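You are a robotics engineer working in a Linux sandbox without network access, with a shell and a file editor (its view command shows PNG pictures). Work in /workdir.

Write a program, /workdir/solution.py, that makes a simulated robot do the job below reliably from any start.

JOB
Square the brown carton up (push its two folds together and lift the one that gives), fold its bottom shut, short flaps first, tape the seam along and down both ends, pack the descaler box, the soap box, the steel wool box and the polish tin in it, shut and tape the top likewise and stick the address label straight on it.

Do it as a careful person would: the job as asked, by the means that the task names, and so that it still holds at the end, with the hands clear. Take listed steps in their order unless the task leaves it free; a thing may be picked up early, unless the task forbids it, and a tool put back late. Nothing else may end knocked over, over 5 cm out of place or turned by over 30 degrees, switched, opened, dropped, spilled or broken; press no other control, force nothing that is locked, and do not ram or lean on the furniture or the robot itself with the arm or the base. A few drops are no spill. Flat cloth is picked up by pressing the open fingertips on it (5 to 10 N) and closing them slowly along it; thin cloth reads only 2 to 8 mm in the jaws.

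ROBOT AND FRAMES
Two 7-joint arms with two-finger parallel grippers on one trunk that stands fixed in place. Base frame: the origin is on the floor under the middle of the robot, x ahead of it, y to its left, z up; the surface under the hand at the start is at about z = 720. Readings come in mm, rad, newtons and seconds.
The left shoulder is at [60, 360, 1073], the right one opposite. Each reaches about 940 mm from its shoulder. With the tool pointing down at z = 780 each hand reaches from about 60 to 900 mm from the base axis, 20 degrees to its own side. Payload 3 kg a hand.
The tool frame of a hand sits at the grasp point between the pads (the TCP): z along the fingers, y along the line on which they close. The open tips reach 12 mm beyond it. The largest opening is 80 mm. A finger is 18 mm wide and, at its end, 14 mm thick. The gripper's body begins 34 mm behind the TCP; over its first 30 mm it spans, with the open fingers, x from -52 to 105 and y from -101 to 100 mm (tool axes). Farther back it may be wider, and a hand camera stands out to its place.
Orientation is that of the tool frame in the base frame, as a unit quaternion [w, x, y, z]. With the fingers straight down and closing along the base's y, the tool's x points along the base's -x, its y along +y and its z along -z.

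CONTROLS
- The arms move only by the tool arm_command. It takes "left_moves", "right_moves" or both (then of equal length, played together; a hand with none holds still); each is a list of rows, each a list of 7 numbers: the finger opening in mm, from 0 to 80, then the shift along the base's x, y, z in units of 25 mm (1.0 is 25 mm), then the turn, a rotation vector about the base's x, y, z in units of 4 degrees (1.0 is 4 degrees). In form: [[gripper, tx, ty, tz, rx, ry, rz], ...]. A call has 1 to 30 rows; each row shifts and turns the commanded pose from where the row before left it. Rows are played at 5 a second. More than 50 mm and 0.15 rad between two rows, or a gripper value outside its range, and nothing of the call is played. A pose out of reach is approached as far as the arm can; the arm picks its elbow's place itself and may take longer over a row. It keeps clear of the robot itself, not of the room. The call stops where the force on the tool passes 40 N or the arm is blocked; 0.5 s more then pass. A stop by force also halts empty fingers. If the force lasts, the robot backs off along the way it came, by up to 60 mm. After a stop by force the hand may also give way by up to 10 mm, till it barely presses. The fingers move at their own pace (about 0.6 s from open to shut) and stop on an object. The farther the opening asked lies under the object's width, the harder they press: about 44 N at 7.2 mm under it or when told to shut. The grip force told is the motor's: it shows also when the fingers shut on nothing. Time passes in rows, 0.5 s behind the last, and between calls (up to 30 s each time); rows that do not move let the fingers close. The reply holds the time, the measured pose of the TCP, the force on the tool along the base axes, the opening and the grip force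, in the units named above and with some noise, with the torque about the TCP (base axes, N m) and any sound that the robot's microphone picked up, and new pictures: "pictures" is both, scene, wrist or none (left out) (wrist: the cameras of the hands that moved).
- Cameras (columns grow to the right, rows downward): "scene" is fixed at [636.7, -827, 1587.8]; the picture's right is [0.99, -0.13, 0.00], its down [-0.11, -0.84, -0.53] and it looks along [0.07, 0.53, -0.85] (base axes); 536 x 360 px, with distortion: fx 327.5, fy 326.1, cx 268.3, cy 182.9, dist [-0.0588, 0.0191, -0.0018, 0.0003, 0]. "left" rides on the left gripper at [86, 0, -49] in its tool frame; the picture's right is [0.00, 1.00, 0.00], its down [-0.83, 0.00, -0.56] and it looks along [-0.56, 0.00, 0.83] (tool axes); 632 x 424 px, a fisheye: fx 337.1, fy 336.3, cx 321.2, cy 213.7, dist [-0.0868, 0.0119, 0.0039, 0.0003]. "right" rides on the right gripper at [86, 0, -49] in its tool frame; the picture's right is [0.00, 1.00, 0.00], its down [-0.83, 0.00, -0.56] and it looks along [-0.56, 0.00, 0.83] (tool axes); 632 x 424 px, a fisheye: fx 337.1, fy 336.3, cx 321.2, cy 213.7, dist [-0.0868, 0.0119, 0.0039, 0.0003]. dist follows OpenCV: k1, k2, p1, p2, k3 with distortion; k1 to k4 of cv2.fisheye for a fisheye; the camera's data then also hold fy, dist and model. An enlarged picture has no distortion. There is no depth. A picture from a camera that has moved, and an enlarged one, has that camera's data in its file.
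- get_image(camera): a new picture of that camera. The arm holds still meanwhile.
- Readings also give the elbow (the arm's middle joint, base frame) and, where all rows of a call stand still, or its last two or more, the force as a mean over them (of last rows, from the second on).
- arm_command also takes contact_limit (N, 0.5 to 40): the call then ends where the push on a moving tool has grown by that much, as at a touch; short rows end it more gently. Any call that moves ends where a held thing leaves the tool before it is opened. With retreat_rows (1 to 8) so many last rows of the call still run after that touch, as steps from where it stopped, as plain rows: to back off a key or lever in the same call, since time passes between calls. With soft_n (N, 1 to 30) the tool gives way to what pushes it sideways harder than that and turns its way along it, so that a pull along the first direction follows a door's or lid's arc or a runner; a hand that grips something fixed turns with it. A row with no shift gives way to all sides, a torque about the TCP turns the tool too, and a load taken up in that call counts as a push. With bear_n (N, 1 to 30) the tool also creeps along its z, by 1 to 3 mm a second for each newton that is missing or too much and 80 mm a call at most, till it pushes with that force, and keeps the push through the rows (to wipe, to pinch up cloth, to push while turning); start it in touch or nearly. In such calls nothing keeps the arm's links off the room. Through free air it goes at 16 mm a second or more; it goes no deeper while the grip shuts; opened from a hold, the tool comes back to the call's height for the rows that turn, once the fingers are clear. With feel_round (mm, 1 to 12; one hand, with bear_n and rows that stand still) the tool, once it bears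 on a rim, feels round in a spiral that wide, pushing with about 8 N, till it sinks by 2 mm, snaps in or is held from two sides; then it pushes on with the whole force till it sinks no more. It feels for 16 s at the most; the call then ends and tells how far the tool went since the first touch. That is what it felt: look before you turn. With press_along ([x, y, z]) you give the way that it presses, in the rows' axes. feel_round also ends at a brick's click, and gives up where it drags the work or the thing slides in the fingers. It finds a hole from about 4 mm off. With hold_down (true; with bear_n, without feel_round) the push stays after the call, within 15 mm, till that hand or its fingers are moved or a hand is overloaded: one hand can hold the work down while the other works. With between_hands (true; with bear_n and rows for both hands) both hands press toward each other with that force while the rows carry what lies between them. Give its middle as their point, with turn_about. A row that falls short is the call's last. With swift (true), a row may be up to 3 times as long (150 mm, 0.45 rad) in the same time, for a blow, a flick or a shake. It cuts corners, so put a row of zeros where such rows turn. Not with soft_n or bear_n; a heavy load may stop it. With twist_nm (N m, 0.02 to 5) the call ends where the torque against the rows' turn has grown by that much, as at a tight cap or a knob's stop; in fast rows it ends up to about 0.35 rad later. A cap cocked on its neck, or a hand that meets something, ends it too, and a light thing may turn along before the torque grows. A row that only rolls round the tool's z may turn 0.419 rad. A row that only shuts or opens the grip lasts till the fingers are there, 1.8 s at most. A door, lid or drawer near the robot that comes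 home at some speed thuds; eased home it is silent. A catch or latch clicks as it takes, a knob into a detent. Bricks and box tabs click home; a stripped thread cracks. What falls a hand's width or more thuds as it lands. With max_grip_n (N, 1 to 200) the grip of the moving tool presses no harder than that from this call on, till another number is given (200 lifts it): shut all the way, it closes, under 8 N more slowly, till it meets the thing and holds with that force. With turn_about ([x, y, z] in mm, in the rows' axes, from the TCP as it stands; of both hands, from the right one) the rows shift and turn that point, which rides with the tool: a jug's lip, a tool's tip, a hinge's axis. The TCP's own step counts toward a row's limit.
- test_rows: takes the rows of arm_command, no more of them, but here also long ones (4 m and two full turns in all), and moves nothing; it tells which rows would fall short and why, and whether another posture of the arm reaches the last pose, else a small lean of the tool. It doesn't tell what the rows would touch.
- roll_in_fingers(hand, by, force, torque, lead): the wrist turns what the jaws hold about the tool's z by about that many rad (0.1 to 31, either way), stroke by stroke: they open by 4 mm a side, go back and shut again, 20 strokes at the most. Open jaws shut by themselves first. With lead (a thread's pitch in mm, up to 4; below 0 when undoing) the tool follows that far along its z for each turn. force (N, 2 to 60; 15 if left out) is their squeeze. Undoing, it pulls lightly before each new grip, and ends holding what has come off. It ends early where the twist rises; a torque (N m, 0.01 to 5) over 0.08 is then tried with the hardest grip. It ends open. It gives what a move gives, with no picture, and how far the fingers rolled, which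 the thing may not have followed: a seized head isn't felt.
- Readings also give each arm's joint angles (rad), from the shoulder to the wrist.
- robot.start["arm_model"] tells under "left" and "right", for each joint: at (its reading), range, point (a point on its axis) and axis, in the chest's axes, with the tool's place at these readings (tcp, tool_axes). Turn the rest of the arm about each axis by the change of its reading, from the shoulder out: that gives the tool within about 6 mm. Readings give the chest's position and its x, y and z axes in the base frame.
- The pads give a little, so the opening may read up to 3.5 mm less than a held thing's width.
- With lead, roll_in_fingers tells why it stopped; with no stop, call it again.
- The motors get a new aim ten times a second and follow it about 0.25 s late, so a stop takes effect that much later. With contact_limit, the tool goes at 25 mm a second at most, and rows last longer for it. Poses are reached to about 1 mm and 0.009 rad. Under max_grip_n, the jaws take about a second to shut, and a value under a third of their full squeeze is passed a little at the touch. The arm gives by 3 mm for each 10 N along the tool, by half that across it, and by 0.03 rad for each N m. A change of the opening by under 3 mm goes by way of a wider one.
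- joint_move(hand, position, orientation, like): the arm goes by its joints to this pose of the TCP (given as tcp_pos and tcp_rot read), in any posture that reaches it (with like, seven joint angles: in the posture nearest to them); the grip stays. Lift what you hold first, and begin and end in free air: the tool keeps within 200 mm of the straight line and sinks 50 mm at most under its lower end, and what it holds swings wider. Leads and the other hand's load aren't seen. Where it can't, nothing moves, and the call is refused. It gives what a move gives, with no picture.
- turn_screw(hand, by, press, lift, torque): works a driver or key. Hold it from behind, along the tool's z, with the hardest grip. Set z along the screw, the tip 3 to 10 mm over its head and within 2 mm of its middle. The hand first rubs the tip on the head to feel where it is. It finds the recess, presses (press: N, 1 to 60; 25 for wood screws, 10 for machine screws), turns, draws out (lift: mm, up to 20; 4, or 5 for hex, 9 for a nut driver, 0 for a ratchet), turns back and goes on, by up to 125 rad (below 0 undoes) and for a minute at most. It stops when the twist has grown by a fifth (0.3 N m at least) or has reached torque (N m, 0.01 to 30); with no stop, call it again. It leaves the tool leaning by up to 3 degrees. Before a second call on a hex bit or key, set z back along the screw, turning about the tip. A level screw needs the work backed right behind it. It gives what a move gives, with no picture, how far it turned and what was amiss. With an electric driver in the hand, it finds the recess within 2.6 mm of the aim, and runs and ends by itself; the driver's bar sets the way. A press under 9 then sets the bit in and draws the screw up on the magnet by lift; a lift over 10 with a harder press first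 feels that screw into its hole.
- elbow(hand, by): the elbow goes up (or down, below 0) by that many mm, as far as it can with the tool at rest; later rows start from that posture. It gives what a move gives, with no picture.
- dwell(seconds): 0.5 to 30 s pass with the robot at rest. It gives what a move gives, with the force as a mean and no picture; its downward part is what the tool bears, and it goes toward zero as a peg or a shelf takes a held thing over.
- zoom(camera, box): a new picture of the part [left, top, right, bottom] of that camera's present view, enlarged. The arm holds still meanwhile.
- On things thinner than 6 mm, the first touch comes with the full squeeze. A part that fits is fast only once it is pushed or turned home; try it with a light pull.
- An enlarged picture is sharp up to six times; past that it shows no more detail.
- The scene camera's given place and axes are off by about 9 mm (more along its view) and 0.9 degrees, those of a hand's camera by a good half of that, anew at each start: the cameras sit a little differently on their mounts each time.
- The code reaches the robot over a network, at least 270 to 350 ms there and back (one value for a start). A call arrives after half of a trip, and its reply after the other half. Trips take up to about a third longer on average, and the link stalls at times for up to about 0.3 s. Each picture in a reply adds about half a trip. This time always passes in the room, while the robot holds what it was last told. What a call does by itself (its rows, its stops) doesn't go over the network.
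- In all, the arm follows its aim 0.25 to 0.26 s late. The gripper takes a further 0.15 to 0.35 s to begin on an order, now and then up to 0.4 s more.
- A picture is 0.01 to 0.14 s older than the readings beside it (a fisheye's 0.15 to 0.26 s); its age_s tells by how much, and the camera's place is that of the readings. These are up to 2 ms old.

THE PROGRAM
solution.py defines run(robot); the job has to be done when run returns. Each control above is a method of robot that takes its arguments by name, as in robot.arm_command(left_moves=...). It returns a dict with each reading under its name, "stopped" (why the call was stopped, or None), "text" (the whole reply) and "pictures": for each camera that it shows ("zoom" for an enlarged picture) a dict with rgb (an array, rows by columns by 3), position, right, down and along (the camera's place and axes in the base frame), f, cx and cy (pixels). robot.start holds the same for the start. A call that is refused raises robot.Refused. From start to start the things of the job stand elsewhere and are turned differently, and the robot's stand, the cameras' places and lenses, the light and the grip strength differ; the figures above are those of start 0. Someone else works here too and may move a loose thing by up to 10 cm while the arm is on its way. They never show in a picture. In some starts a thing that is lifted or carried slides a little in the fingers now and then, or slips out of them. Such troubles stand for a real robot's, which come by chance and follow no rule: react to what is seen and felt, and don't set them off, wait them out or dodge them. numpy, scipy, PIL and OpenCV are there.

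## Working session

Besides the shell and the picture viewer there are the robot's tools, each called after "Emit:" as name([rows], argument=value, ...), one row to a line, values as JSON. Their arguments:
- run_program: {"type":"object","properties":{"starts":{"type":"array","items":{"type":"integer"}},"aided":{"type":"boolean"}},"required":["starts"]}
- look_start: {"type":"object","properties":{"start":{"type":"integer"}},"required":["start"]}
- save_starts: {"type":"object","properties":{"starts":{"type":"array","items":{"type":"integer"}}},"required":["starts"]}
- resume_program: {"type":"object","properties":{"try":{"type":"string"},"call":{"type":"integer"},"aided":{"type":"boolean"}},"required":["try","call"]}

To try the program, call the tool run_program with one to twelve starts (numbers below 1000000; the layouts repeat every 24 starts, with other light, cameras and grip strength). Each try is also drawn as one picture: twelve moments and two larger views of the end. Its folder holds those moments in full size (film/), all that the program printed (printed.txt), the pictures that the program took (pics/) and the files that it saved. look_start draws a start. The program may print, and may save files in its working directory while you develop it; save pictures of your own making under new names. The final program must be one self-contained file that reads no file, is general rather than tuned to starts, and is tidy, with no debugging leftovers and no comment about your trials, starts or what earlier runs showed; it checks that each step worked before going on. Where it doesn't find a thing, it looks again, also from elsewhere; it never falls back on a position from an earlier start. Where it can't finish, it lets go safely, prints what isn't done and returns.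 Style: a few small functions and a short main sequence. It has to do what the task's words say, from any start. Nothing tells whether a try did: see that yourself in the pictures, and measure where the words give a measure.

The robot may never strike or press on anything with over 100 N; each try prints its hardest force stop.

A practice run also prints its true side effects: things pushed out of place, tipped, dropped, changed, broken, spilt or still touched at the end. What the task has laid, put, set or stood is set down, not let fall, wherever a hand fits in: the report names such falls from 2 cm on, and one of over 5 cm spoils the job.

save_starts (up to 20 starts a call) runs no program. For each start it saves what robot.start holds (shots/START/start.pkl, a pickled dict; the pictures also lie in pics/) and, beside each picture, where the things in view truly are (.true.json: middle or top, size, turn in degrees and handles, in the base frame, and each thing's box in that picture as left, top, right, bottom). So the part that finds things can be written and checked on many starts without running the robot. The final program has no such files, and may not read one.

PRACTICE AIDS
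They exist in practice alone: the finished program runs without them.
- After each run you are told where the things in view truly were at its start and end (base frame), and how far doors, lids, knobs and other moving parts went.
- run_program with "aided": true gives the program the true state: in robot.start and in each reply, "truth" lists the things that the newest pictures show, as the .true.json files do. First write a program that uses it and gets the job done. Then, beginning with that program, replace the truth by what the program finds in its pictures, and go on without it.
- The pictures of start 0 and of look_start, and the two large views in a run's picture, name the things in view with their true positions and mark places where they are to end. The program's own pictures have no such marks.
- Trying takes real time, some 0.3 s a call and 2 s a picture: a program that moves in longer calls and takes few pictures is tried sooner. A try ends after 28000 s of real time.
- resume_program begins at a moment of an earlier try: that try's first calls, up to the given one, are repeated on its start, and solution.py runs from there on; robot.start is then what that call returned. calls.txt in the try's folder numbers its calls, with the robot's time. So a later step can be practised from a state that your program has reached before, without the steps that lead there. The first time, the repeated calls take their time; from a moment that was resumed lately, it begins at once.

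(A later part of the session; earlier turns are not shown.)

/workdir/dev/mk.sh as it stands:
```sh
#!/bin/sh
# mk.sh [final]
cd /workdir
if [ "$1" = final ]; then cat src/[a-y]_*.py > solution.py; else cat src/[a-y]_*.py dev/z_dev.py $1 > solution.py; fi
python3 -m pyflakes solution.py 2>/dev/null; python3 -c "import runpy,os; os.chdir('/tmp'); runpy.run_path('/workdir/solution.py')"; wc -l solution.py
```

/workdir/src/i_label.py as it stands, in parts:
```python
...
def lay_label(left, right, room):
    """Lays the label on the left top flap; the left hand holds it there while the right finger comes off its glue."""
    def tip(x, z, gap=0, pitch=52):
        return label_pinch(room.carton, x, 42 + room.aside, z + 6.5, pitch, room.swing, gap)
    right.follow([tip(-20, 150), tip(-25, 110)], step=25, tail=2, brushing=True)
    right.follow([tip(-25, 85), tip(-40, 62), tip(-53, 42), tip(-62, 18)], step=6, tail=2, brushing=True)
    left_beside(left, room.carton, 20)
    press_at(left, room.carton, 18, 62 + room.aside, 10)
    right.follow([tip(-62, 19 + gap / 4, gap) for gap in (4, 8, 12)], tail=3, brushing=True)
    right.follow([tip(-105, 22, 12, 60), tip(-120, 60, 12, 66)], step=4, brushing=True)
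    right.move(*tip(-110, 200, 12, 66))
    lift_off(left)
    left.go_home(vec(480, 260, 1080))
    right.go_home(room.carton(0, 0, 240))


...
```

Emit:
resume_program(try="090_start253", call=383, aided=true)

```text
start 253: the program ran to its end; ended at 1055 s after 61 calls; force stops 0; side effects: none; picture: runs/094_start253/film.png
truly, at the start (base frame, mm): brown carton middle [701.0, -289.0, 722.0], turned -76.0 degrees; descaler box middle [739.0, 72.0, 751.0], turned -2.0 degrees; brown carton inside top [658.0, -300.0, 808.0], turned -76.0 degrees; soap box middle [629.0, 75.0, 742.0], turned -2.0 degrees; steel wool box middle [736.0, -20.0, 747.0], turned -2.0 degrees; polish tin middle [626.0, -17.0, 741.0], turned -92.0 degrees; address label middle [882.0, 62.0, 795.0], turned -100.0 degrees; brown carton left bottom flap middle [606.0, -277.0, 729.0], turned to 0.0 degrees (shut 90.0, open 0.0); brown carton front bottom flap middle [610.0, -312.0, 722.0], turned to 0.0 degrees (shut 90.0, open 0.0); brown carton back bottom flap middle [652.0, -476.0, 732.0], turned to 0.0 degrees (shut 90.0, open 0.0); brown carton left wall middle [693.0, -255.0, 729.0], turned to 2.0 degrees (shut 90.0, open 0.0); brown carton back wall middle [743.0, -454.0, 732.0], turned to 178.0 degrees (shut 90.0, open 0.0); brown carton left top flap middle [780.0, -233.0, 729.0], turned to 0.0 degrees (shut 90.0, open 0.0); brown carton front top flap middle [792.0, -266.0, 722.0], turned to 0.0 degrees (shut 90.0, open 0.0); brown carton back top flap middle [834.0, -431.0, 732.0], turned to 0.0 degrees (shut 90.0, open 0.0)
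truly, at the end (base frame, mm): brown carton middle [628.0, -230.0, 772.0], turned -4.0 degrees; address label middle [597.0, -271.0, 825.0], turned -92.0 degrees; brown carton front top flap middle [625.0, -273.0, 823.0], turned to 89.7 degrees (shut 90.0, open 0.0); brown carton back top flap middle [626.0, -360.0, 823.0], turned to 89.7 degrees (shut 90.0, open 0.0); brown carton right top flap middle [704.0, -323.0, 819.0], turned to 89.7 degrees (shut 90.0, open 0.0); brown carton left top flap middle [547.0, -310.0, 817.0], turned to 93.0 degrees (shut 90.0, open 0.0); brown carton back wall middle [623.0, -403.0, 772.0], turned to 92.1 degrees (shut 90.0, open 0.0); brown carton left wall middle [504.0, -309.0, 772.0], turned to 87.9 degrees (shut 90.0, open 0.0); brown carton right wall middle [747.0, -324.0, 772.0], turned to 87.9 degrees (shut 90.0, open 0.0); orange t-shirt middle [678.0, 315.0, 751.0]; grey board middle [682.0, 29.0, 723.0], turned -92.0 degrees
truly, parts that move: brown carton left bottom flap turns from 90 (shut) to 0 (open) degrees: 0 at the start, 0 to 0 on the way, 0 at the end; brown carton front bottom flap turns from 90 (shut) to 0 (open) degrees: 0 at the start, 0 to 0 on the way, 0 at the end; brown carton back bottom flap turns from 90 (shut) to 0 (open) degrees: 0 at the start, 0 to 0 on the way, 0 at the end; brown carton left wall turns from 90 (shut) to 0 (open) degrees: 2 at the start, 2 to 87.9 on the way, 87.9 at the end; brown carton back wall turns from 90 (shut) to 0 (open) degrees: 178 at the start, 92.1 to 178 on the way, 92.1 at the end; brown carton left top flap turns from 90 (shut) to 0 (open) degrees: 0 at the start, 0 to 93 on the way, 93 at the end; brown carton front top flap turns from 90 (shut) to 0 (open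) degrees: 0 at the start, 0 to 89.7 on the way, 89.7 at the end; brown carton back top flap turns from 90 (shut) to 0 (open) degrees: 0 at the start, 0 to 89.9 on the way, 89.7 at the end
```

Emit:
resume_program(try="090_start253", call=383, aided=true)

```text
start 253: the program ran to its end; ended at 1055 s after 61 calls; force stops 0; side effects: none; picture: runs/095_start253/film.png
truly, at the start (base frame, mm): brown carton middle [701.0, -289.0, 722.0], turned -76.0 degrees; descaler box middle [739.0, 72.0, 751.0], turned -2.0 degrees; brown carton inside top [658.0, -300.0, 808.0], turned -76.0 degrees; soap box middle [629.0, 75.0, 742.0], turned -2.0 degrees; steel wool box middle [736.0, -20.0, 747.0], turned -2.0 degrees; polish tin middle [626.0, -17.0, 741.0], turned -92.0 degrees; address label middle [882.0, 62.0, 795.0], turned -100.0 degrees; brown carton left bottom flap middle [606.0, -277.0, 729.0], turned to 0.0 degrees (shut 90.0, open 0.0); brown carton front bottom flap middle [610.0, -312.0, 722.0], turned to 0.0 degrees (shut 90.0, open 0.0); brown carton back bottom flap middle [652.0, -476.0, 732.0], turned to 0.0 degrees (shut 90.0, open 0.0); brown carton left wall middle [693.0, -255.0, 729.0], turned to 2.0 degrees (shut 90.0, open 0.0); brown carton back wall middle [743.0, -454.0, 732.0], turned to 178.0 degrees (shut 90.0, open 0.0); brown carton left top flap middle [780.0, -233.0, 729.0], turned to 0.0 degrees (shut 90.0, open 0.0); brown carton front top flap middle [792.0, -266.0, 722.0], turned to 0.0 degrees (shut 90.0, open 0.0); brown carton back top flap middle [834.0, -431.0, 732.0], turned to 0.0 degrees (shut 90.0, open 0.0)
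truly, at the end (base frame, mm): brown carton middle [629.0, -230.0, 772.0], turned -4.0 degrees; address label middle [597.0, -272.0, 825.0], turned -94.0 degrees; brown carton front top flap middle [626.0, -273.0, 823.0], turned to 89.7 degrees (shut 90.0, open 0.0); brown carton back top flap middle [627.0, -360.0, 823.0], turned to 89.7 degrees (shut 90.0, open 0.0); brown carton right top flap middle [705.0, -323.0, 819.0], turned to 89.7 degrees (shut 90.0, open 0.0); brown carton left top flap middle [548.0, -310.0, 817.0], turned to 93.0 degrees (shut 90.0, open 0.0); brown carton back wall middle [624.0, -403.0, 772.0], turned to 92.1 degrees (shut 90.0, open 0.0); brown carton left wall middle [505.0, -309.0, 772.0], turned to 87.9 degrees (shut 90.0, open 0.0); brown carton right wall middle [748.0, -324.0, 772.0], turned to 87.9 degrees (shut 90.0, open 0.0); orange t-shirt middle [678.0, 315.0, 751.0]; grey board middle [682.0, 29.0, 723.0], turned -92.0 degrees
truly, parts that move: brown carton left bottom flap turns from 90 (shut) to 0 (open) degrees: 0 at the start, 0 to 0 on the way, 0 at the end; brown carton front bottom flap turns from 90 (shut) to 0 (open) degrees: 0 at the start, 0 to 0 on the way, 0 at the end; brown carton back bottom flap turns from 90 (shut) to 0 (open) degrees: 0 at the start, 0 to 0 on the way, 0 at the end; brown carton left wall turns from 90 (shut) to 0 (open) degrees: 2 at the start, 2 to 87.9 on the way, 87.9 at the end; brown carton back wall turns from 90 (shut) to 0 (open) degrees: 178 at the start, 92.1 to 178 on the way, 92.1 at the end; brown carton left top flap turns from 90 (shut) to 0 (open) degrees: 0 at the start, 0 to 93 on the way, 93 at the end; brown carton front top flap turns from 90 (shut) to 0 (open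) degrees: 0 at the start, 0 to 89.7 on the way, 89.7 at the end; brown carton back top flap turns from 90 (shut) to 0 (open) degrees: 0 at the start, 0 to 89.9 on the way, 89.7 at the end
```

```bash
cd /workdir; for r in 094 095; do echo "## $r"; sed -e 's/  */ /g' -e 's/ q\[[^]]*\]//' runs/${r}_start253/log.txt | cut -c1-170 | grep -A1 -E "^(391|395|397|408|412|420|423) " | grep -v '^--'; done; cp dev/final_v1.py solution.py
```

```text
## 094
391 966s stick_label/peel_label:1432 r[838,44,817] F[-1,2,0] M[0.1,0.0,0.1] g0.8 
392 969s stick_label/peel_label:1433 r[808,50,873] F[-1,1,0] M[0.0,0.0,0.0] g0.8 
395 977s watched/lay_label:1446 r[597,-296,945] F[0,-1,-1] M[0.0,0.0,-0.0] g0.8 
 label ([621.0, -273.0, 902.0], -87.0, 61) carton ([629.0, -230.0, 772.0], -4.0)
397 982s watched/lay_label:1447 r[560,-294,856] F[3,0,0] M[-0.0,-0.0,-0.0] g0.8 TXT ['right hand out of reach, approached as far as the arm can: row 19 (row 19: joint 6 a
 label ([605.0, -271.0, 844.0], -92.0, 9) carton ([628.0, -230.0, 772.0], -3.0)
408 997s lay_label/press_at:902 B l[649,-279,840] F[-1,0,10] M[-0.1,-0.0,0.0] g0.1 
 label ([603.0, -271.0, 844.0], -92.0, 12) carton ([628.0, -230.0, 772.0], -4.0)
412 1006s watched/lay_label:1451 r[503,-290,896] F[0,-1,0] M[0.0,-0.0,0.0] g12.1 
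 label ([597.0, -271.0, 826.0], -92.0, 3) carton ([628.0, -230.0, 772.0], -4.0)
420 1023s find_laid_label/find_shut:802 r[627,-317,1058] F[0,0,0] M[0.0,0.0,0.0] g80.0 
 shut (624.8,-316.2/-3.7 s0.60) ([628.0, -230.0, 772.0], -4.0, 90) {'backT': 90, 'frontT': 90, 'rightT': 90, 'leftT': 93, 'backwall': 92}
423 1025s stick_label/find_laid_label:1462 r[626,-296,1018] F[0,0,0] M[0.0,0.0,-0.0] g80.0 
 label (596.0,-271.2/-2.1 s0.86) ([597.0, -271.0, 825.0], -92.0, 0, [825.0, 826.0])
## 095
391 966s stick_label/peel_label:1432 r[839,44,817] F[0,-1,0] M[0.0,-0.0,0.0] g0.5 
392 969s stick_label/peel_label:1433 r[809,49,872] F[-1,1,0] M[0.0,-0.0,0.0] g0.5 
395 977s watched/lay_label:1446 r[597,-296,945] F[0,-1,-1] M[0.0,0.0,-0.0] g0.5 
 label ([621.0, -274.0, 903.0], -88.0, 61) carton ([629.0, -230.0, 772.0], -4.0)
397 982s watched/lay_label:1447 r[560,-296,855] F[0,-1,0] M[-0.1,0.0,-0.0] g0.5 
 label ([604.0, -273.0, 844.0], -93.0, 11) carton ([629.0, -230.0, 772.0], -4.0)
408 997s lay_label/press_at:902 B l[648,-279,840] F[0,0,10] M[-0.0,0.1,-0.0] g0.1 
 label ([603.0, -273.0, 844.0], -93.0, 11) carton ([629.0, -230.0, 772.0], -4.0)
412 1006s watched/lay_label:1451 r[503,-291,895] F[0,0,0] M[-0.0,0.0,-0.0] g12.1 
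 label ([597.0, -272.0, 826.0], -94.0, 3) carton ([629.0, -230.0, 772.0], -4.0)
420 1023s find_laid_label/find_shut:802 r[626,-317,1057] F[0,1,0] M[0.0,0.0,-0.0] g80.3 
 shut (625.4,-316.2/-3.9 s0.62) ([629.0, -230.0, 772.0], -4.0, 90) {'backT': 90, 'frontT': 90, 'rightT': 90, 'leftT': 93, 'backwall': 92}
423 1025s stick_label/find_laid_label:1462 r[627,-297,1018] F[0,0,0] M[0.0,0.0,0.0] g80.3 
 label (595.9,-272.5/-3.9 s0.86) ([597.0, -272.0, 825.0], -94.0, 0, [825.0, 826.0])
```

```bash
cd /workdir; sed -i 's/tip(-62, 18)\]/tip(-61, 18)]/; s/tip(-62, 19 + gap/tip(-61, 19 + gap/; s/Lays the label on the left top flap; the left hand holds it there while the right finger comes off its glue\./Draws the label taut on the left top flap; the left hand holds it while the right finger comes off its glue./' src/i_label.py; sh dev/mk.sh final; cp solution.py dev/final_v2.py; diff solution.py dev/final_v1.py
```

```text
1501 solution.py
1443c1443
<     """Draws the label taut on the left top flap; the left hand holds it while the right finger comes off its glue."""
---
>     """Lays the label on the left top flap; the left hand holds it there while the right finger comes off its glue."""
1447c1447
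<     right.follow([tip(-25, 85), tip(-40, 62), tip(-53, 42), tip(-61, 18)], step=6, tail=2, brushing=True)
---
>     right.follow([tip(-25, 85), tip(-40, 62), tip(-53, 42), tip(-60, 18)], step=6, tail=2, brushing=True)
1449,1450c1449,1450
<     press_at(left, room.carton, 18, 62 + room.aside, 10)
<     right.follow([tip(-61, 19 + gap / 4, gap) for gap in (4, 8, 12)], tail=3, brushing=True)
---
>     press_at(left, room.carton, 18, 62, 10)
>     right.follow([tip(-60, 19 + gap / 4, gap) for gap in (4, 8, 12)], tail=3, brushing=True)
```

Emit:
run_program(starts=[265,267,268,271,273,276,277,278,279,283,301,307])

```text
start 265: the program ran to its end; ended at 1094 s after 427 calls; force stops 0; side effects: none; picture: runs/096_start265/film.png
truly, at the start (base frame, mm): brown carton middle [688.0, -225.0, 722.0], turned -89.0 degrees; descaler box middle [615.0, -31.0, 751.0], turned -170.0 degrees; brown carton inside top [644.0, -226.0, 809.0], turned -89.0 degrees; soap box middle [723.0, -12.0, 742.0], turned -170.0 degrees; steel wool box middle [599.0, 60.0, 747.0], turned -170.0 degrees; polish tin middle [708.0, 79.0, 741.0], turned 100.0 degrees; address label middle [858.0, 61.0, 795.0], turned -79.0 degrees; orange t-shirt middle [678.0, 315.0, 751.0]; brown carton front bottom flap middle [595.0, -227.0, 722.0], turned to -0.0 degrees (shut 90.0, open 0.0); brown carton left bottom flap middle [598.0, -192.0, 729.0], turned to 0.1 degrees (shut 90.0, open 0.0); grey board middle [661.0, 23.0, 723.0], turned 100.0 degrees; brown carton back bottom flap middle [598.0, -397.0, 732.0], turned to 0.1 degrees (shut 90.0, open 0.0); wash basket middle [800.0, 305.0, 762.0], turned -90.0 degrees; brown carton right bottom flap middle [603.0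, -432.0, 725.0], turned to -0.0 degrees (shut 90.0, open 0.0); label feeder middle [883.0, 67.0, 757.0], turned -79.0 degrees; brown carton left wall middle [688.0, -190.0, 729.0], turned to 2.0 degrees (shut 90.0, open 0.0)
truly, at the end (base frame, mm): brown carton middle [643.0, -236.0, 772.0], turned -2.0 degrees; descaler box middle [647.0, -293.0, 780.0], turned -93.0 degrees; soap box middle [647.0, -289.0, 739.0], turned -93.0 degrees; steel wool box middle [733.0, -300.0, 748.0], turned -93.0 degrees; polish tin middle [638.0, -368.0, 739.0], turned -53.0 degrees; address label middle [609.0, -280.0, 825.0], turned -93.0 degrees; brown carton front top flap middle [641.0, -279.0, 823.0], turned to 89.8 degrees (shut 90.0, open 0.0); brown carton back top flap middle [643.0, -366.0, 823.0], turned to 89.7 degrees (shut 90.0, open 0.0); brown carton right top flap middle [721.0, -327.0, 819.0], turned to 89.7 degrees (shut 90.0, open 0.0); brown carton left top flap middle [564.0, -318.0, 819.0], turned to 90.1 degrees (shut 90.0, open 0.0); brown carton back wall middle [642.0, -409.0, 772.0], turned to 92.1 degrees (shut 90.0, open 0.0); brown carton right wall middle [764.0, -328.0, 772.0], turned to 87.9 degrees (shut 90.0, open 0.0); brown carton left wall middle [520.0, -318.0, 772.0], turned to 87.9 degrees (shut 90.0, open 0.0); brown carton front bottom flap middle [641.0, -279.0, 722.0], turned to 90.0 degrees (shut 90.0, open 0.0); brown carton back bottom flap middle [643.0, -366.0, 722.0], turned to 90.0 degrees (shut 90.0, open 0.0); brown carton left bottom flap middle [564.0, -318.0, 725.0], turned to 89.7 degrees (shut 90.0, open 0.0)
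truly, parts that move: brown carton front bottom flap turns from 90 (shut) to 0 (open) degrees: -0 at the start, -0 to 90.5 on the way, 90 at the end; brown carton left bottom flap turns from 90 (shut) to 0 (open) degrees: 0.1 at the start, 0.1 to 154.4 on the way, 89.7 at the end; brown carton back bottom flap turns from 90 (shut) to 0 (open) degrees: 0.1 at the start, -3.1 to 90.2 on the way, 90 at the end; brown carton right bottom flap turns from 90 (shut) to 0 (open) degrees: -0 at the start, -0.5 to 156.8 on the way, 89.7 at the end; brown carton left wall turns from 90 (shut) to 0 (open) degrees: 2 at the start, 2 to 132.9 on the way, 87.9 at the end; brown carton back wall turns from 90 (shut) to 0 (open) degrees: 178 at the start, 47.1 to 178 on the way, 92.1 at the end; brown carton right wall turns from 90 (shut) to 0 (open) degrees: 2 at the start, 2 to 132.9 on the way, 87.9 at the end; brown carton back top flap turns from 90 (shut) to 0 (open) degrees: 0.1 at the start, -6.5 to 90.3 on the way, 89.7 at the end

start 267: the program ran to its end; ended at 1082 s after 440 calls; force stops 0; side effects: none; picture: runs/096_start267/film.png
truly, at the start (base frame, mm): brown carton middle [711.0, -297.0, 722.0], turned -75.0 degrees; descaler box middle [702.0, 74.0, 751.0], turned 78.0 degrees; brown carton inside top [668.0, -309.0, 808.0], turned -75.0 degrees; soap box middle [678.0, -33.0, 742.0], turned 78.0 degrees; steel wool box middle [792.0, 54.0, 747.0], turned 78.0 degrees; polish tin middle [768.0, -53.0, 741.0], turned -12.0 degrees; address label middle [907.0, 71.0, 795.0], turned -84.0 degrees; brown carton left bottom flap middle [615.0, -288.0, 729.0], turned to 0.0 degrees (shut 90.0, open 0.0); brown carton front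 bottom flap middle [620.0, -322.0, 722.0], turned to 0.0 degrees (shut 90.0, open 0.0); brown carton back bottom flap middle [666.0, -486.0, 732.0], turned to 0.0 degrees (shut 90.0, open 0.0); orange t-shirt middle [678.0, 315.0, 751.0]; brown carton left wall middle [701.0, -264.0, 729.0], turned to 2.0 degrees (shut 90.0, open 0.0)
truly, at the end (base frame, mm): brown carton middle [637.0, -232.0, 772.0], turned -2.0 degrees; descaler box middle [641.0, -285.0, 780.0], turned 88.0 degrees; soap box middle [640.0, -282.0, 739.0], turned 88.0 degrees; steel wool box middle [722.0, -293.0, 748.0], turned 89.0 degrees; address label middle [606.0, -275.0, 825.0], turned -93.0 degrees; brown carton front top flap middle [636.0, -275.0, 823.0], turned to 89.8 degrees (shut 90.0, open 0.0); brown carton back top flap middle [638.0, -362.0, 823.0], turned to 89.7 degrees (shut 90.0, open 0.0); brown carton right top flap middle [715.0, -323.0, 819.0], turned to 89.7 degrees (shut 90.0, open 0.0); brown carton left top flap middle [558.0, -314.0, 817.0], turned to 93.5 degrees (shut 90.0, open 0.0); brown carton back wall middle [636.0, -406.0, 772.0], turned to 92.1 degrees (shut 90.0, open 0.0); brown carton left wall middle [515.0, -314.0, 772.0], turned to 87.9 degrees (shut 90.0, open 0.0); brown carton right wall middle [759.0, -324.0, 772.0], turned to 87.9 degrees (shut 90.0, open 0.0); orange t-shirt middle [678.0, 315.0, 751.0]; grey board middle [734.0, 11.0, 723.0], turned -12.0 degrees
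truly, parts that move: brown carton left bottom flap turns from 90 (shut) to 0 (open) degrees: 0 at the start, 0 to 153.1 on the way, 89.7 at the end; brown carton front bottom flap turns from 90 (shut) to 0 (open) degrees: 0 at the start, 0 to 90.4 on the way, 90 at the end; brown carton back bottom flap turns from 90 (shut) to 0 (open) degrees: 0 at the start, -3 to 90 on the way, 90 at the end; brown carton left wall turns from 90 (shut) to 0 (open) degrees: 2 at the start, 2 to 133.8 on the way, 87.9 at the end; brown carton back wall turns from 90 (shut) to 0 (open) degrees: 178 at the start, 46.2 to 178 on the way, 92.1 at the end; brown carton left top flap turns from 90 (shut) to 0 (open) degrees: 0 at the start, 0 to 158.1 on the way, 93.5 at the end; brown carton front top flap turns from 90 (shut) to 0 (open) degrees: 0 at the start, -1.6 to 90.4 on the way, 89.8 at the end; brown carton back top flap turns from 90 (shut) to 0 (open) degrees: 0 at the start, -8.5 to 90.3 on the way, 89.7 at the end

start 268: the program ran to its end; ended at 1067 s after 436 calls; force stops 0; side effects: none; picture: runs/096_start268/film.png
truly, at the start (base frame, mm): brown carton middle [667.0, -359.0, 722.0], turned -89.0 degrees; descaler box middle [725.0, -41.0, 751.0], turned 4.0 degrees; brown carton inside top [622.0, -361.0, 808.0], turned -89.0 degrees; soap box middle [615.0, -49.0, 742.0], turned 4.0 degrees; steel wool box middle [732.0, -132.0, 747.0], turned 4.0 degrees; polish tin middle [622.0, -141.0, 741.0], turned -86.0 degrees; address label middle [874.0, -74.0, 795.0], turned -97.0 degrees; orange t-shirt middle [678.0, 215.0, 751.0]; brown carton left bottom flap middle [576.0, -327.0, 729.0], turned to 0.0 degrees (shut 90.0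, open 0.0); brown carton front bottom flap middle [573.0, -362.0, 722.0], turned to 0.0 degrees (shut 90.0, open 0.0); grey board middle [674.0, -90.0, 723.0], turned -86.0 degrees; brown carton back bottom flap middle [577.0, -532.0, 732.0], turned to 0.0 degrees (shut 90.0, open 0.0); brown carton left wall middle [666.0, -324.0, 729.0], turned to 2.0 degrees (shut 90.0, open 0.0); wash basket middle [800.0, 205.0, 762.0], turned -90.0 degrees; brown carton back wall middle [671.0, -529.0, 732.0], turned to 178.0 degrees (shut 90.0, open 0.0); brown carton left top flap middle [756.0, -322.0, 729.0], turned to 0.0 degrees (shut 90.0, open 0.0)
truly, at the end (base frame, mm): brown carton middle [632.0, -229.0, 772.0], turned 1.0 degrees; descaler box middle [639.0, -285.0, 780.0], turned 90.0 degrees; brown carton inside top [633.0, -316.0, 728.0], turned 1.0 degrees; soap box middle [641.0, -279.0, 739.0], turned 91.0 degrees; steel wool box middle [727.0, -282.0, 748.0], turned 91.0 degrees; polish tin middle [637.0, -362.0, 739.0], turned -174.0 degrees; address label middle [602.0, -273.0, 825.0], turned -89.0 degrees; brown carton front top flap middle [632.0, -272.0, 823.0], turned to 89.8 degrees (shut 90.0, open 0.0); brown carton back top flap middle [639.0, -359.0, 823.0], turned to 89.7 degrees (shut 90.0, open 0.0); brown carton right top flap middle [715.0, -317.0, 819.0], turned to 89.7 degrees (shut 90.0, open 0.0); brown carton left top flap middle [557.0, -315.0, 817.0], turned to 93.5 degrees (shut 90.0, open 0.0); brown carton back wall middle [640.0, -403.0, 772.0], turned to 92.1 degrees (shut 90.0, open 0.0); brown carton left wall middle [514.0, -317.0, 772.0], turned to 87.9 degrees (shut 90.0, open 0.0); brown carton right wall middle [758.0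, -315.0, 772.0], turned to 87.9 degrees (shut 90.0, open 0.0); brown carton front bottom flap middle [632.0, -272.0, 722.0], turned to 90.0 degrees (shut 90.0, open 0.0); brown carton back bottom flap middle [639.0, -360.0, 722.0], turned to 90.0 degrees (shut 90.0, open 0.0)
truly, parts that move: brown carton left bottom flap turns from 90 (shut) to 0 (open) degrees: 0 at the start, 0 to 156.8 on the way, 89.7 at the end; brown carton front bottom flap turns from 90 (shut) to 0 (open) degrees: 0 at the start, 0 to 90.4 on the way, 90 at the end; brown carton back bottom flap turns from 90 (shut) to 0 (open) degrees: 0 at the start, -2.9 to 90.2 on the way, 90 at the end; brown carton left wall turns from 90 (shut) to 0 (open) degrees: 2 at the start, 2 to 133.3 on the way, 87.9 at the end; brown carton back wall turns from 90 (shut) to 0 (open) degrees: 178 at the start, 46.7 to 178 on the way, 92.1 at the end; brown carton left top flap turns from 90 (shut) to 0 (open) degrees: 0 at the start, 0 to 158.5 on the way, 93.5 at the end; brown carton front top flap turns from 90 (shut) to 0 (open) degrees: 0 at the start, -0.6 to 90.4 on the way, 89.8 at the end; brown carton back top flap turns from 90 (shut) to 0 (open) degrees: 0 at the start, -7.3 to 90.3 on the way, 89.7 at the end

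start 271: the program ran to its end; ended at 1035 s after 425 calls; force stops 0; side effects: none; picture: runs/096_start271/film.png
truly, at the start (base frame, mm): brown carton middle [705.0, -239.0, 722.0], turned -106.0 degrees; descaler box middle [736.0, 135.0, 751.0], turned -3.0 degrees; brown carton inside top [662.0, -227.0, 808.0], turned -106.0 degrees; soap box middle [627.0, 141.0, 742.0], turned -3.0 degrees; steel wool box middle [731.0, 43.0, 747.0], turned -3.0 degrees; polish tin middle [621.0, 50.0, 741.0], turned -93.0 degrees; address label middle [863.0, 94.0, 795.0], turned -87.0 degrees; brown carton back bottom flap middle [569.0, -377.0, 732.0], turned to 0.0 degrees (shut 90.0, open 0.0); grey board middle [679.0, 93.0, 723.0], turned -93.0 degrees; brown carton right bottom flap middle [563.0, -412.0, 725.0], turned to -0.0 degrees (shut 90.0, open 0.0); brown carton front bottom flap middle [614.0, -214.0, 722.0], turned to 0.0 degrees (shut 90.0, open 0.0); brown carton back wall middle [659.0, -403.0, 732.0], turned to 178.0 degrees (shut 90.0, open 0.0); brown carton left bottom flap middle [628.0, -181.0, 729.0], turned to 0.0 degrees (shut 90.0, open 0.0); orange t-shirt middle [678.0, 365.0, 751.0]; brown carton right wall middle [649.0, -437.0, 725.0], turned to 2.0 degrees (shut 90.0, open 0.0); label feeder middle [888.0, 95.0, 757.0], turned -87.0 degrees
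truly, at the end (base frame, mm): brown carton middle [629.0, -230.0, 772.0], turned -1.0 degrees; descaler box middle [634.0, -288.0, 780.0], turned 90.0 degrees; address label middle [605.0, -275.0, 825.0], turned -90.0 degrees; brown carton front top flap middle [629.0, -273.0, 823.0], turned to 89.8 degrees (shut 90.0, open 0.0); brown carton back top flap middle [634.0, -360.0, 823.0], turned to 89.7 degrees (shut 90.0, open 0.0); brown carton right top flap middle [710.0, -319.0, 819.0], turned to 89.7 degrees (shut 90.0, open 0.0); brown carton left top flap middle [552.0, -314.0, 817.0], turned to 92.9 degrees (shut 90.0, open 0.0); brown carton back wall middle [633.0, -403.0, 772.0], turned to 92.1 degrees (shut 90.0, open 0.0); brown carton left wall middle [509.0, -316.0, 772.0], turned to 87.9 degrees (shut 90.0, open 0.0); brown carton right wall middle [753.0, -318.0, 772.0], turned to 87.9 degrees (shut 90.0, open 0.0); brown carton front bottom flap middle [629.0, -273.0, 722.0], turned to 90.0 degrees (shut 90.0, open 0.0); orange t-shirt middle [678.0, 365.0, 751.0]; blue tape gun middle [723.0, -636.0, 749.0], turned 16.0 degrees; grey board middle [679.0, 93.0, 723.0], turned -93.0 degrees
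truly, parts that move: brown carton back bottom flap turns from 90 (shut) to 0 (open) degrees: 0 at the start, -2.9 to 90 on the way, 90 at the end; brown carton right bottom flap turns from 90 (shut) to 0 (open) degrees: -0 at the start, -0.1 to 156.5 on the way, 89.7 at the end; brown carton front bottom flap turns from 90 (shut) to 0 (open) degrees: 0 at the start, 0 to 90.4 on the way, 90 at the end; brown carton back wall turns from 90 (shut) to 0 (open) degrees: 178 at the start, 46.9 to 178 on the way, 92.1 at the end; brown carton left bottom flap turns from 90 (shut) to 0 (open) degrees: 0 at the start, 0 to 158.9 on the way, 89.7 at the end; brown carton right wall turns from 90 (shut) to 0 (open) degrees: 2 at the start, 2 to 133.1 on the way, 87.9 at the end; brown carton back top flap turns from 90 (shut) to 0 (open) degrees: 0 at the start, -7.1 to 90.3 on the way, 89.7 at the end; brown carton right top flap turns from 90 (shut) to 0 (open) degrees: -0 at the start, -1.5 to 107.5 on the way, 89.7 at the end

start 273: the program ran to its end; ended at 1092 s after 428 calls; force stops 0; side effects: none; picture: runs/096_start273/film.png
truly, at the start (base frame, mm): brown carton middle [755.0, -222.0, 722.0], turned -84.0 degrees; descaler box middle [737.0, 139.0, 751.0], turned -5.0 degrees; brown carton inside top [710.0, -227.0, 808.0], turned -84.0 degrees; soap box middle [627.0, 148.0, 742.0], turned -5.0 degrees; steel wool box middle [729.0, 48.0, 747.0], turned -5.0 degrees; polish tin middle [620.0, 56.0, 741.0], turned -95.0 degrees; address label middle [857.0, 102.0, 795.0], turned -89.0 degrees; brown carton left bottom flap middle [661.0, -197.0, 729.0], turned to 0.0 degrees (shut 90.0, open 0.0); brown carton front bottom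 flap middle [661.0, -232.0, 722.0], turned to 0.0 degrees (shut 90.0, open 0.0); grey board middle [678.0, 99.0, 723.0], turned -95.0 degrees; brown carton back bottom flap middle [680.0, -401.0, 732.0], turned to 0.0 degrees (shut 90.0, open 0.0); brown carton right bottom flap middle [687.0, -435.0, 725.0], turned to -0.0 degrees (shut 90.0, open 0.0); orange t-shirt middle [678.0, 365.0, 751.0]; brown carton left wall middle [751.0, -187.0, 729.0], turned to 2.0 degrees (shut 90.0, open 0.0); brown carton back wall middle [773.0, -391.0, 732.0], turned to 178.0 degrees (shut 90.0, open 0.0)
truly, at the end (base frame, mm): brown carton middle [624.0, -228.0, 772.0], turned -1.0 degrees; descaler box middle [633.0, -286.0, 780.0], turned 89.0 degrees; address label middle [599.0, -274.0, 825.0], turned -91.0 degrees; brown carton front top flap middle [624.0, -271.0, 823.0], turned to 89.9 degrees (shut 90.0, open 0.0); brown carton back top flap middle [629.0, -358.0, 823.0], turned to 89.7 degrees (shut 90.0, open 0.0); brown carton right top flap middle [705.0, -317.0, 819.0], turned to 89.7 degrees (shut 90.0, open 0.0); brown carton left top flap middle [547.0, -312.0, 816.0], turned to 93.8 degrees (shut 90.0, open 0.0); brown carton back wall middle [628.0, -401.0, 772.0], turned to 92.3 degrees (shut 90.0, open 0.0); brown carton left wall middle [504.0, -313.0, 772.0], turned to 87.7 degrees (shut 90.0, open 0.0); brown carton right wall middle [748.0, -316.0, 772.0], turned to 87.7 degrees (shut 90.0, open 0.0); brown carton front bottom flap middle [624.0, -271.0, 722.0], turned to 90.0 degrees (shut 90.0, open 0.0); orange t-shirt middle [678.0, 365.0, 751.0]; blue tape gun middle [725.0, -588.0, 749.0], turned 13.0 degrees; grey board middle [678.0, 99.0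, 723.0], turned -95.0 degrees
truly, parts that move: brown carton left bottom flap turns from 90 (shut) to 0 (open) degrees: 0 at the start, 0 to 154.4 on the way, 89.7 at the end; brown carton front bottom flap turns from 90 (shut) to 0 (open) degrees: 0 at the start, 0 to 90.4 on the way, 90 at the end; brown carton back bottom flap turns from 90 (shut) to 0 (open) degrees: 0 at the start, -3 to 90.4 on the way, 90 at the end; brown carton right bottom flap turns from 90 (shut) to 0 (open) degrees: -0 at the start, -0 to 156.4 on the way, 89.7 at the end; brown carton left wall turns from 90 (shut) to 0 (open) degrees: 2 at the start, 2 to 133.1 on the way, 87.7 at the end; brown carton back wall turns from 90 (shut) to 0 (open) degrees: 178 at the start, 46.9 to 178 on the way, 92.3 at the end; brown carton back top flap turns from 90 (shut) to 0 (open) degrees: 0 at the start, -5.9 to 90.3 on the way, 89.7 at the end; brown carton front top flap turns from 90 (shut) to 0 (open) degrees: 0 at the start, -0.1 to 90.4 on the way, 89.9 at the end

start 276: the program ran to its end; ended at 561 s after 217 calls; force stops 0; side effects: none; picture: runs/096_start276/film.png
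truly, at the start (base frame, mm): brown carton middle [709.0, -298.0, 722.0], turned -89.0 degrees; descaler box middle [634.0, -58.0, 751.0], turned -170.0 degrees; brown carton inside top [665.0, -299.0, 808.0], turned -89.0 degrees; soap box middle [743.0, -40.0, 742.0], turned -170.0 degrees; steel wool box middle [619.0, 32.0, 747.0], turned -170.0 degrees; polish tin middle [727.0, 51.0, 741.0], turned 100.0 degrees; address label middle [872.0, 68.0, 795.0], turned -108.0 degrees; grey board middle [681.0, -5.0, 723.0], turned 100.0 degrees; brown carton back bottom flap middle [618.0, -470.0, 732.0], turned to 0.0 degrees (shut 90.0, open 0.0); brown carton front bottom flap middle [615.0, -300.0, 722.0], turned to 0.0 degrees (shut 90.0, open 0.0); brown carton left bottom flap middle [619.0, -265.0, 729.0], turned to 0.0 degrees (shut 90.0, open 0.0); brown carton back wall middle [712.0, -468.0, 732.0], turned to 178.0 degrees (shut 90.0, open 0.0); brown carton left wall middle [709.0, -263.0, 729.0], turned to 2.0 degrees (shut 90.0, open 0.0); orange t-shirt middle [678.0, 315.0, 751.0]; brown carton back top flap middle [806.0, -467.0, 732.0], turned to 0.0 degrees (shut 90.0, open 0.0); brown carton left top flap middle [799.0, -262.0, 729.0], turned to 0.0 degrees (shut 90.0, open 0.0)
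truly, at the end (base frame, mm): brown carton middle [628.0, -224.0, 772.0], turned -1.0 degrees; descaler box middle [634.0, -58.0, 751.0], turned -170.0 degrees; soap box middle [743.0, -40.0, 742.0], turned -170.0 degrees; steel wool box middle [628.0, 4.0, 747.0], turned -171.0 degrees; polish tin middle [631.0, -357.0, 739.0], turned 9.0 degrees; address label middle [872.0, 68.0, 795.0], turned -108.0 degrees; brown carton front top flap middle [628.0, -224.0, 866.0], turned to -0.1 degrees (shut 90.0, open 0.0); grey board middle [681.0, -5.0, 723.0], turned 100.0 degrees; brown carton left top flap middle [518.0, -309.0, 861.0], turned to 13.3 degrees (shut 90.0, open 0.0); brown carton right top flap middle [753.0, -313.0, 862.0], turned to -1.5 degrees (shut 90.0, open 0.0); orange t-shirt middle [678.0, 315.0, 751.0]; label feeder middle [896.0, 60.0, 757.0], turned -108.0 degrees
truly, parts that move: brown carton back bottom flap turns from 90 (shut) to 0 (open) degrees: 0 at the start, -3.1 to 90.4 on the way, 90.1 at the end; brown carton front bottom flap turns from 90 (shut) to 0 (open) degrees: 0 at the start, 0 to 90.4 on the way, 90.3 at the end; brown carton left bottom flap turns from 90 (shut) to 0 (open) degrees: 0 at the start, -0.2 to 157.3 on the way, 90.8 at the end; brown carton back wall turns from 90 (shut) to 0 (open) degrees: 178 at the start, 47.5 to 178 on the way, 92.2 at the end; brown carton left wall turns from 90 (shut) to 0 (open) degrees: 2 at the start, 2 to 132.5 on the way, 87.8 at the end; brown carton back top flap turns from 90 (shut) to 0 (open) degrees: 0 at the start, -0.2 to 1.3 on the way, -0.1 at the end; brown carton left top flap turns from 90 (shut) to 0 (open) degrees: 0 at the start, 0 to 29.7 on the way, 13.3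 at the end; brown carton front top flap turns from 90 (shut) to 0 (open) degrees: 0 at the start, -0.1 to 2.1 on the way, -0.1 at the end
Stopped: there is no room to take hold of the steel wool box. Not done: pack the goods, fold the top shut, tape the top, stick the label on

start 277: the program ran to its end; ended at 1081 s after 429 calls; force stops 0; side effects: none; picture: runs/096_start277/film.png
truly, at the start (base frame, mm): brown carton middle [701.0, -289.0, 722.0], turned -76.0 degrees; descaler box middle [739.0, 72.0, 751.0], turned -2.0 degrees; brown carton inside top [658.0, -300.0, 808.0], turned -76.0 degrees; soap box middle [629.0, 75.0, 742.0], turned -2.0 degrees; steel wool box middle [736.0, -20.0, 747.0], turned -2.0 degrees; polish tin middle [626.0, -17.0, 741.0], turned -92.0 degrees; address label middle [882.0, 62.0, 795.0], turned -100.0 degrees; brown carton back bottom flap middle [652.0, -476.0, 732.0], turned to 0.0 degrees (shut 90.0, open 0.0); brown carton front bottom flap middle [610.0, -312.0, 722.0], turned to 0.0 degrees (shut 90.0, open 0.0); brown carton left bottom flap middle [606.0, -277.0, 729.0], turned to 0.0 degrees (shut 90.0, open 0.0); brown carton back wall middle [743.0, -454.0, 732.0], turned to 178.0 degrees (shut 90.0, open 0.0); brown carton left wall middle [693.0, -255.0, 729.0], turned to 2.0 degrees (shut 90.0, open 0.0); brown carton back top flap middle [834.0, -431.0, 732.0], turned to 0.0 degrees (shut 90.0, open 0.0); blue tape gun middle [707.0, -697.0, 749.0], turned 15.0 degrees; brown carton front top flap middle [792.0, -266.0, 722.0], turned to 0.0 degrees (shut 90.0, open 0.0); brown carton left top flap middle [780.0, -233.0, 729.0], turned to 0.0 degrees (shut 90.0, open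 0.0)
truly, at the end (base frame, mm): brown carton middle [639.0, -225.0, 772.0], turned -4.0 degrees; descaler box middle [642.0, -278.0, 780.0], turned 86.0 degrees; soap box middle [643.0, -277.0, 739.0], turned 86.0 degrees; steel wool box middle [727.0, -286.0, 748.0], turned 86.0 degrees; polish tin middle [636.0, -356.0, 739.0], turned 174.0 degrees; address label middle [608.0, -263.0, 825.0], turned -90.0 degrees; brown carton front top flap middle [636.0, -268.0, 823.0], turned to 89.8 degrees (shut 90.0, open 0.0); brown carton back top flap middle [636.0, -355.0, 823.0], turned to 89.7 degrees (shut 90.0, open 0.0); brown carton right top flap middle [714.0, -318.0, 819.0], turned to 89.7 degrees (shut 90.0, open 0.0); brown carton left top flap middle [558.0, -305.0, 818.0], turned to 91.8 degrees (shut 90.0, open 0.0); brown carton back wall middle [633.0, -398.0, 772.0], turned to 92.1 degrees (shut 90.0, open 0.0); brown carton right wall middle [758.0, -320.0, 772.0], turned to 87.9 degrees (shut 90.0, open 0.0); brown carton left wall middle [514.0, -303.0, 772.0], turned to 87.9 degrees (shut 90.0, open 0.0); brown carton back bottom flap middle [636.0, -355.0, 722.0], turned to 90.0 degrees (shut 90.0, open 0.0); brown carton left bottom flap middle [558.0, -305.0, 725.0], turned to 89.7 degrees (shut 90.0, open 0.0); orange t-shirt middle [678.0, 315.0, 751.0]
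truly, parts that move: brown carton back bottom flap turns from 90 (shut) to 0 (open) degrees: 0 at the start, -3 to 90 on the way, 90 at the end; brown carton front bottom flap turns from 90 (shut) to 0 (open) degrees: 0 at the start, 0 to 90.4 on the way, 90 at the end; brown carton left bottom flap turns from 90 (shut) to 0 (open) degrees: 0 at the start, 0 to 155.5 on the way, 89.7 at the end; brown carton back wall turns from 90 (shut) to 0 (open) degrees: 178 at the start, 48 to 178 on the way, 92.1 at the end; brown carton left wall turns from 90 (shut) to 0 (open) degrees: 2 at the start, 2 to 132 on the way, 87.9 at the end; brown carton back top flap turns from 90 (shut) to 0 (open) degrees: 0 at the start, -6.9 to 90.3 on the way, 89.7 at the end; brown carton front top flap turns from 90 (shut) to 0 (open) degrees: 0 at the start, -1.9 to 90.3 on the way, 89.8 at the end; brown carton left top flap turns from 90 (shut) to 0 (open) degrees: 0 at the start, 0 to 157.1 on the way, 91.8 at the end

start 278: the program ran to its end; ended at 1007 s after 403 calls; force stops 0; side effects: none; picture: runs/096_start278/film.png
truly, at the start (base frame, mm): brown carton middle [657.0, -255.0, 722.0], turned -89.0 degrees; descaler box middle [663.0, -60.0, 751.0], turned -166.0 degrees; brown carton inside top [612.0, -256.0, 808.0], turned -89.0 degrees; soap box middle [770.0, -34.0, 742.0], turned -166.0 degrees; steel wool box middle [641.0, 29.0, 747.0], turned -166.0 degrees; polish tin middle [748.0, 55.0, 741.0], turned 104.0 degrees; address label middle [892.0, 43.0, 795.0], turned -87.0 degrees; brown carton left bottom flap middle [567.0, -221.0, 729.0], turned to 0.0 degrees (shut 90.0, open 0.0); brown carton front bottom flap middle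 [563.0, -257.0, 722.0], turned to 0.0 degrees (shut 90.0, open 0.0); brown carton back bottom flap middle [565.0, -426.0, 732.0], turned to 0.0 degrees (shut 90.0, open 0.0); brown carton left wall middle [657.0, -220.0, 729.0], turned to 2.0 degrees (shut 90.0, open 0.0); brown carton back wall middle [659.0, -425.0, 732.0], turned to 178.0 degrees (shut 90.0, open 0.0); brown carton left top flap middle [747.0, -219.0, 729.0], turned to 0.0 degrees (shut 90.0, open 0.0); brown carton front top flap middle [751.0, -254.0, 722.0], turned to 0.0 degrees (shut 90.0, open 0.0); brown carton back top flap middle [753.0, -424.0, 732.0], turned to 0.0 degrees (shut 90.0, open 0.0); orange t-shirt middle [678.0, 315.0, 751.0]
truly, at the end (base frame, mm): brown carton middle [639.0, -223.0, 772.0], turned -3.0 degrees; descaler box middle [639.0, -278.0, 780.0], turned -92.0 degrees; soap box middle [635.0, -271.0, 739.0], turned -93.0 degrees; steel wool box middle [727.0, -282.0, 748.0], turned -91.0 degrees; polish tin middle [634.0, -356.0, 739.0], turned -18.0 degrees; address label middle [610.0, -262.0, 825.0], turned -93.0 degrees; brown carton front top flap middle [637.0, -266.0, 823.0], turned to 90.2 degrees (shut 90.0, open 0.0); brown carton back top flap middle [639.0, -354.0, 823.0], turned to 89.9 degrees (shut 90.0, open 0.0); brown carton right top flap middle [716.0, -315.0, 819.0], turned to 89.9 degrees (shut 90.0, open 0.0); brown carton left top flap middle [559.0, -305.0, 817.0], turned to 93.3 degrees (shut 90.0, open 0.0); brown carton back wall middle [637.0, -397.0, 773.0], turned to 92.1 degrees (shut 90.0, open 0.0); brown carton left wall middle [516.0, -305.0, 772.0], turned to 87.9 degrees (shut 90.0, open 0.0); brown carton right wall middle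 [759.0, -316.0, 772.0], turned to 87.9 degrees (shut 90.0, open 0.0); brown carton front bottom flap middle [637.0, -267.0, 722.0], turned to 90.0 degrees (shut 90.0, open 0.0); brown carton back bottom flap middle [639.0, -354.0, 722.0], turned to 90.0 degrees (shut 90.0, open 0.0); brown carton left bottom flap middle [559.0, -305.0, 725.0], turned to 89.7 degrees (shut 90.0, open 0.0)
truly, parts that move: brown carton left bottom flap turns from 90 (shut) to 0 (open) degrees: 0 at the start, 0 to 156.5 on the way, 89.7 at the end; brown carton front bottom flap turns from 90 (shut) to 0 (open) degrees: 0 at the start, 0 to 90.4 on the way, 90 at the end; brown carton back bottom flap turns from 90 (shut) to 0 (open) degrees: 0 at the start, -3 to 90.4 on the way, 90 at the end; brown carton left wall turns from 90 (shut) to 0 (open) degrees: 2 at the start, 2 to 132.8 on the way, 87.9 at the end; brown carton back wall turns from 90 (shut) to 0 (open) degrees: 178 at the start, 47.2 to 178 on the way, 92.1 at the end; brown carton left top flap turns from 90 (shut) to 0 (open) degrees: 0 at the start, 0 to 156 on the way, 93.3 at the end; brown carton front top flap turns from 90 (shut) to 0 (open) degrees: 0 at the start, -3.1 to 90.4 on the way, 90.2 at the end; brown carton back top flap turns from 90 (shut) to 0 (open) degrees: 0 at the start, -5.8 to 90.3 on the way, 89.9 at the end

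start 279: the program ran to its end; ended at 1041 s after 415 calls; force stops 1, the hardest at 40 N; side effects: none; picture: runs/096_start279/film.png
truly, at the start (base frame, mm): brown carton middle [713.0, -278.0, 722.0], turned -100.0 degrees; descaler box middle [769.0, 17.0, 751.0], turned 2.0 degrees; brown carton inside top [670.0, -270.0, 808.0], turned -100.0 degrees; soap box middle [659.0, 13.0, 742.0], turned 2.0 degrees; steel wool box middle [772.0, -75.0, 747.0], turned 2.0 degrees; polish tin middle [662.0, -79.0, 741.0], turned -88.0 degrees; address label middle [889.0, 58.0, 795.0], turned -88.0 degrees; brown carton back bottom flap middle [591.0, -428.0, 732.0], turned to 0.0 degrees (shut 90.0, open 0.0); brown carton back wall middle [683.0, -445.0, 732.0], turned to 178.0 degrees (shut 90.0, open 0.0); brown carton front bottom flap middle [621.0, -261.0, 722.0], turned to 0.0 degrees (shut 90.0, open 0.0); brown carton left bottom flap middle [631.0, -227.0, 729.0], turned to 0.0 degrees (shut 90.0, open 0.0); brown carton back top flap middle [776.0, -462.0, 732.0], turned to 0.0 degrees (shut 90.0, open 0.0); brown carton left wall middle [720.0, -243.0, 729.0], turned to 2.0 degrees (shut 90.0, open 0.0); brown carton front top flap middle [806.0, -295.0, 722.0], turned to 0.0 degrees (shut 90.0, open 0.0); brown carton left top flap middle [808.0, -259.0, 729.0], turned to 0.0 degrees (shut 90.0, open 0.0); orange t-shirt middle [678.0, 315.0, 751.0]
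truly, at the end (base frame, mm): brown carton middle [630.0, -228.0, 772.0], turned -1.0 degrees; descaler box middle [628.0, -293.0, 780.0], turned 88.0 degrees; soap box middle [633.0, -283.0, 739.0], turned 88.0 degrees; steel wool box middle [720.0, -285.0, 748.0], turned 90.0 degrees; polish tin middle [628.0, -360.0, 739.0], turned -179.0 degrees; address label middle [598.0, -274.0, 825.0], turned -92.0 degrees; brown carton front top flap middle [629.0, -271.0, 823.0], turned to 90.2 degrees (shut 90.0, open 0.0); brown carton back top flap middle [632.0, -359.0, 823.0], turned to 89.8 degrees (shut 90.0, open 0.0); brown carton right top flap middle [709.0, -318.0, 819.0], turned to 89.9 degrees (shut 90.0, open 0.0); brown carton left top flap middle [552.0, -312.0, 817.0], turned to 93.1 degrees (shut 90.0, open 0.0); brown carton back wall middle [631.0, -402.0, 772.0], turned to 92.0 degrees (shut 90.0, open 0.0); brown carton right wall middle [752.0, -318.0, 772.0], turned to 88.0 degrees (shut 90.0, open 0.0); brown carton left wall middle [509.0, -312.0, 772.0], turned to 88.0 degrees (shut 90.0, open 0.0); brown carton front bottom flap middle [629.0, -271.0, 722.0], turned to 90.0 degrees (shut 90.0, open 0.0); brown carton back bottom flap middle [632.0, -359.0, 722.0], turned to 90.0 degrees (shut 90.0, open 0.0); brown carton left bottom flap middle [552.0, -312.0, 725.0], turned to 89.7 degrees (shut 90.0, open 0.0)
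truly, parts that move: brown carton back bottom flap turns from 90 (shut) to 0 (open) degrees: 0 at the start, -3.1 to 90.3 on the way, 90 at the end; brown carton back wall turns from 90 (shut) to 0 (open) degrees: 178 at the start, 47.3 to 178 on the way, 92 at the end; brown carton front bottom flap turns from 90 (shut) to 0 (open) degrees: 0 at the start, 0 to 90.4 on the way, 90 at the end; brown carton left bottom flap turns from 90 (shut) to 0 (open) degrees: 0 at the start, 0 to 157.5 on the way, 89.7 at the end; brown carton back top flap turns from 90 (shut) to 0 (open) degrees: 0 at the start, -5.8 to 90.3 on the way, 89.8 at the end; brown carton left wall turns from 90 (shut) to 0 (open) degrees: 2 at the start, 2 to 132.7 on the way, 88 at the end; brown carton front top flap turns from 90 (shut) to 0 (open) degrees: 0 at the start, -3 to 90.4 on the way, 90.2 at the end; brown carton left top flap turns from 90 (shut) to 0 (open) degrees: 0 at the start, 0 to 158.5 on the way, 93.1 at the end

start 283: the program ran to its end; ended at 1049 s after 433 calls; force stops 0; side effects: none; picture: runs/096_start283/film.png
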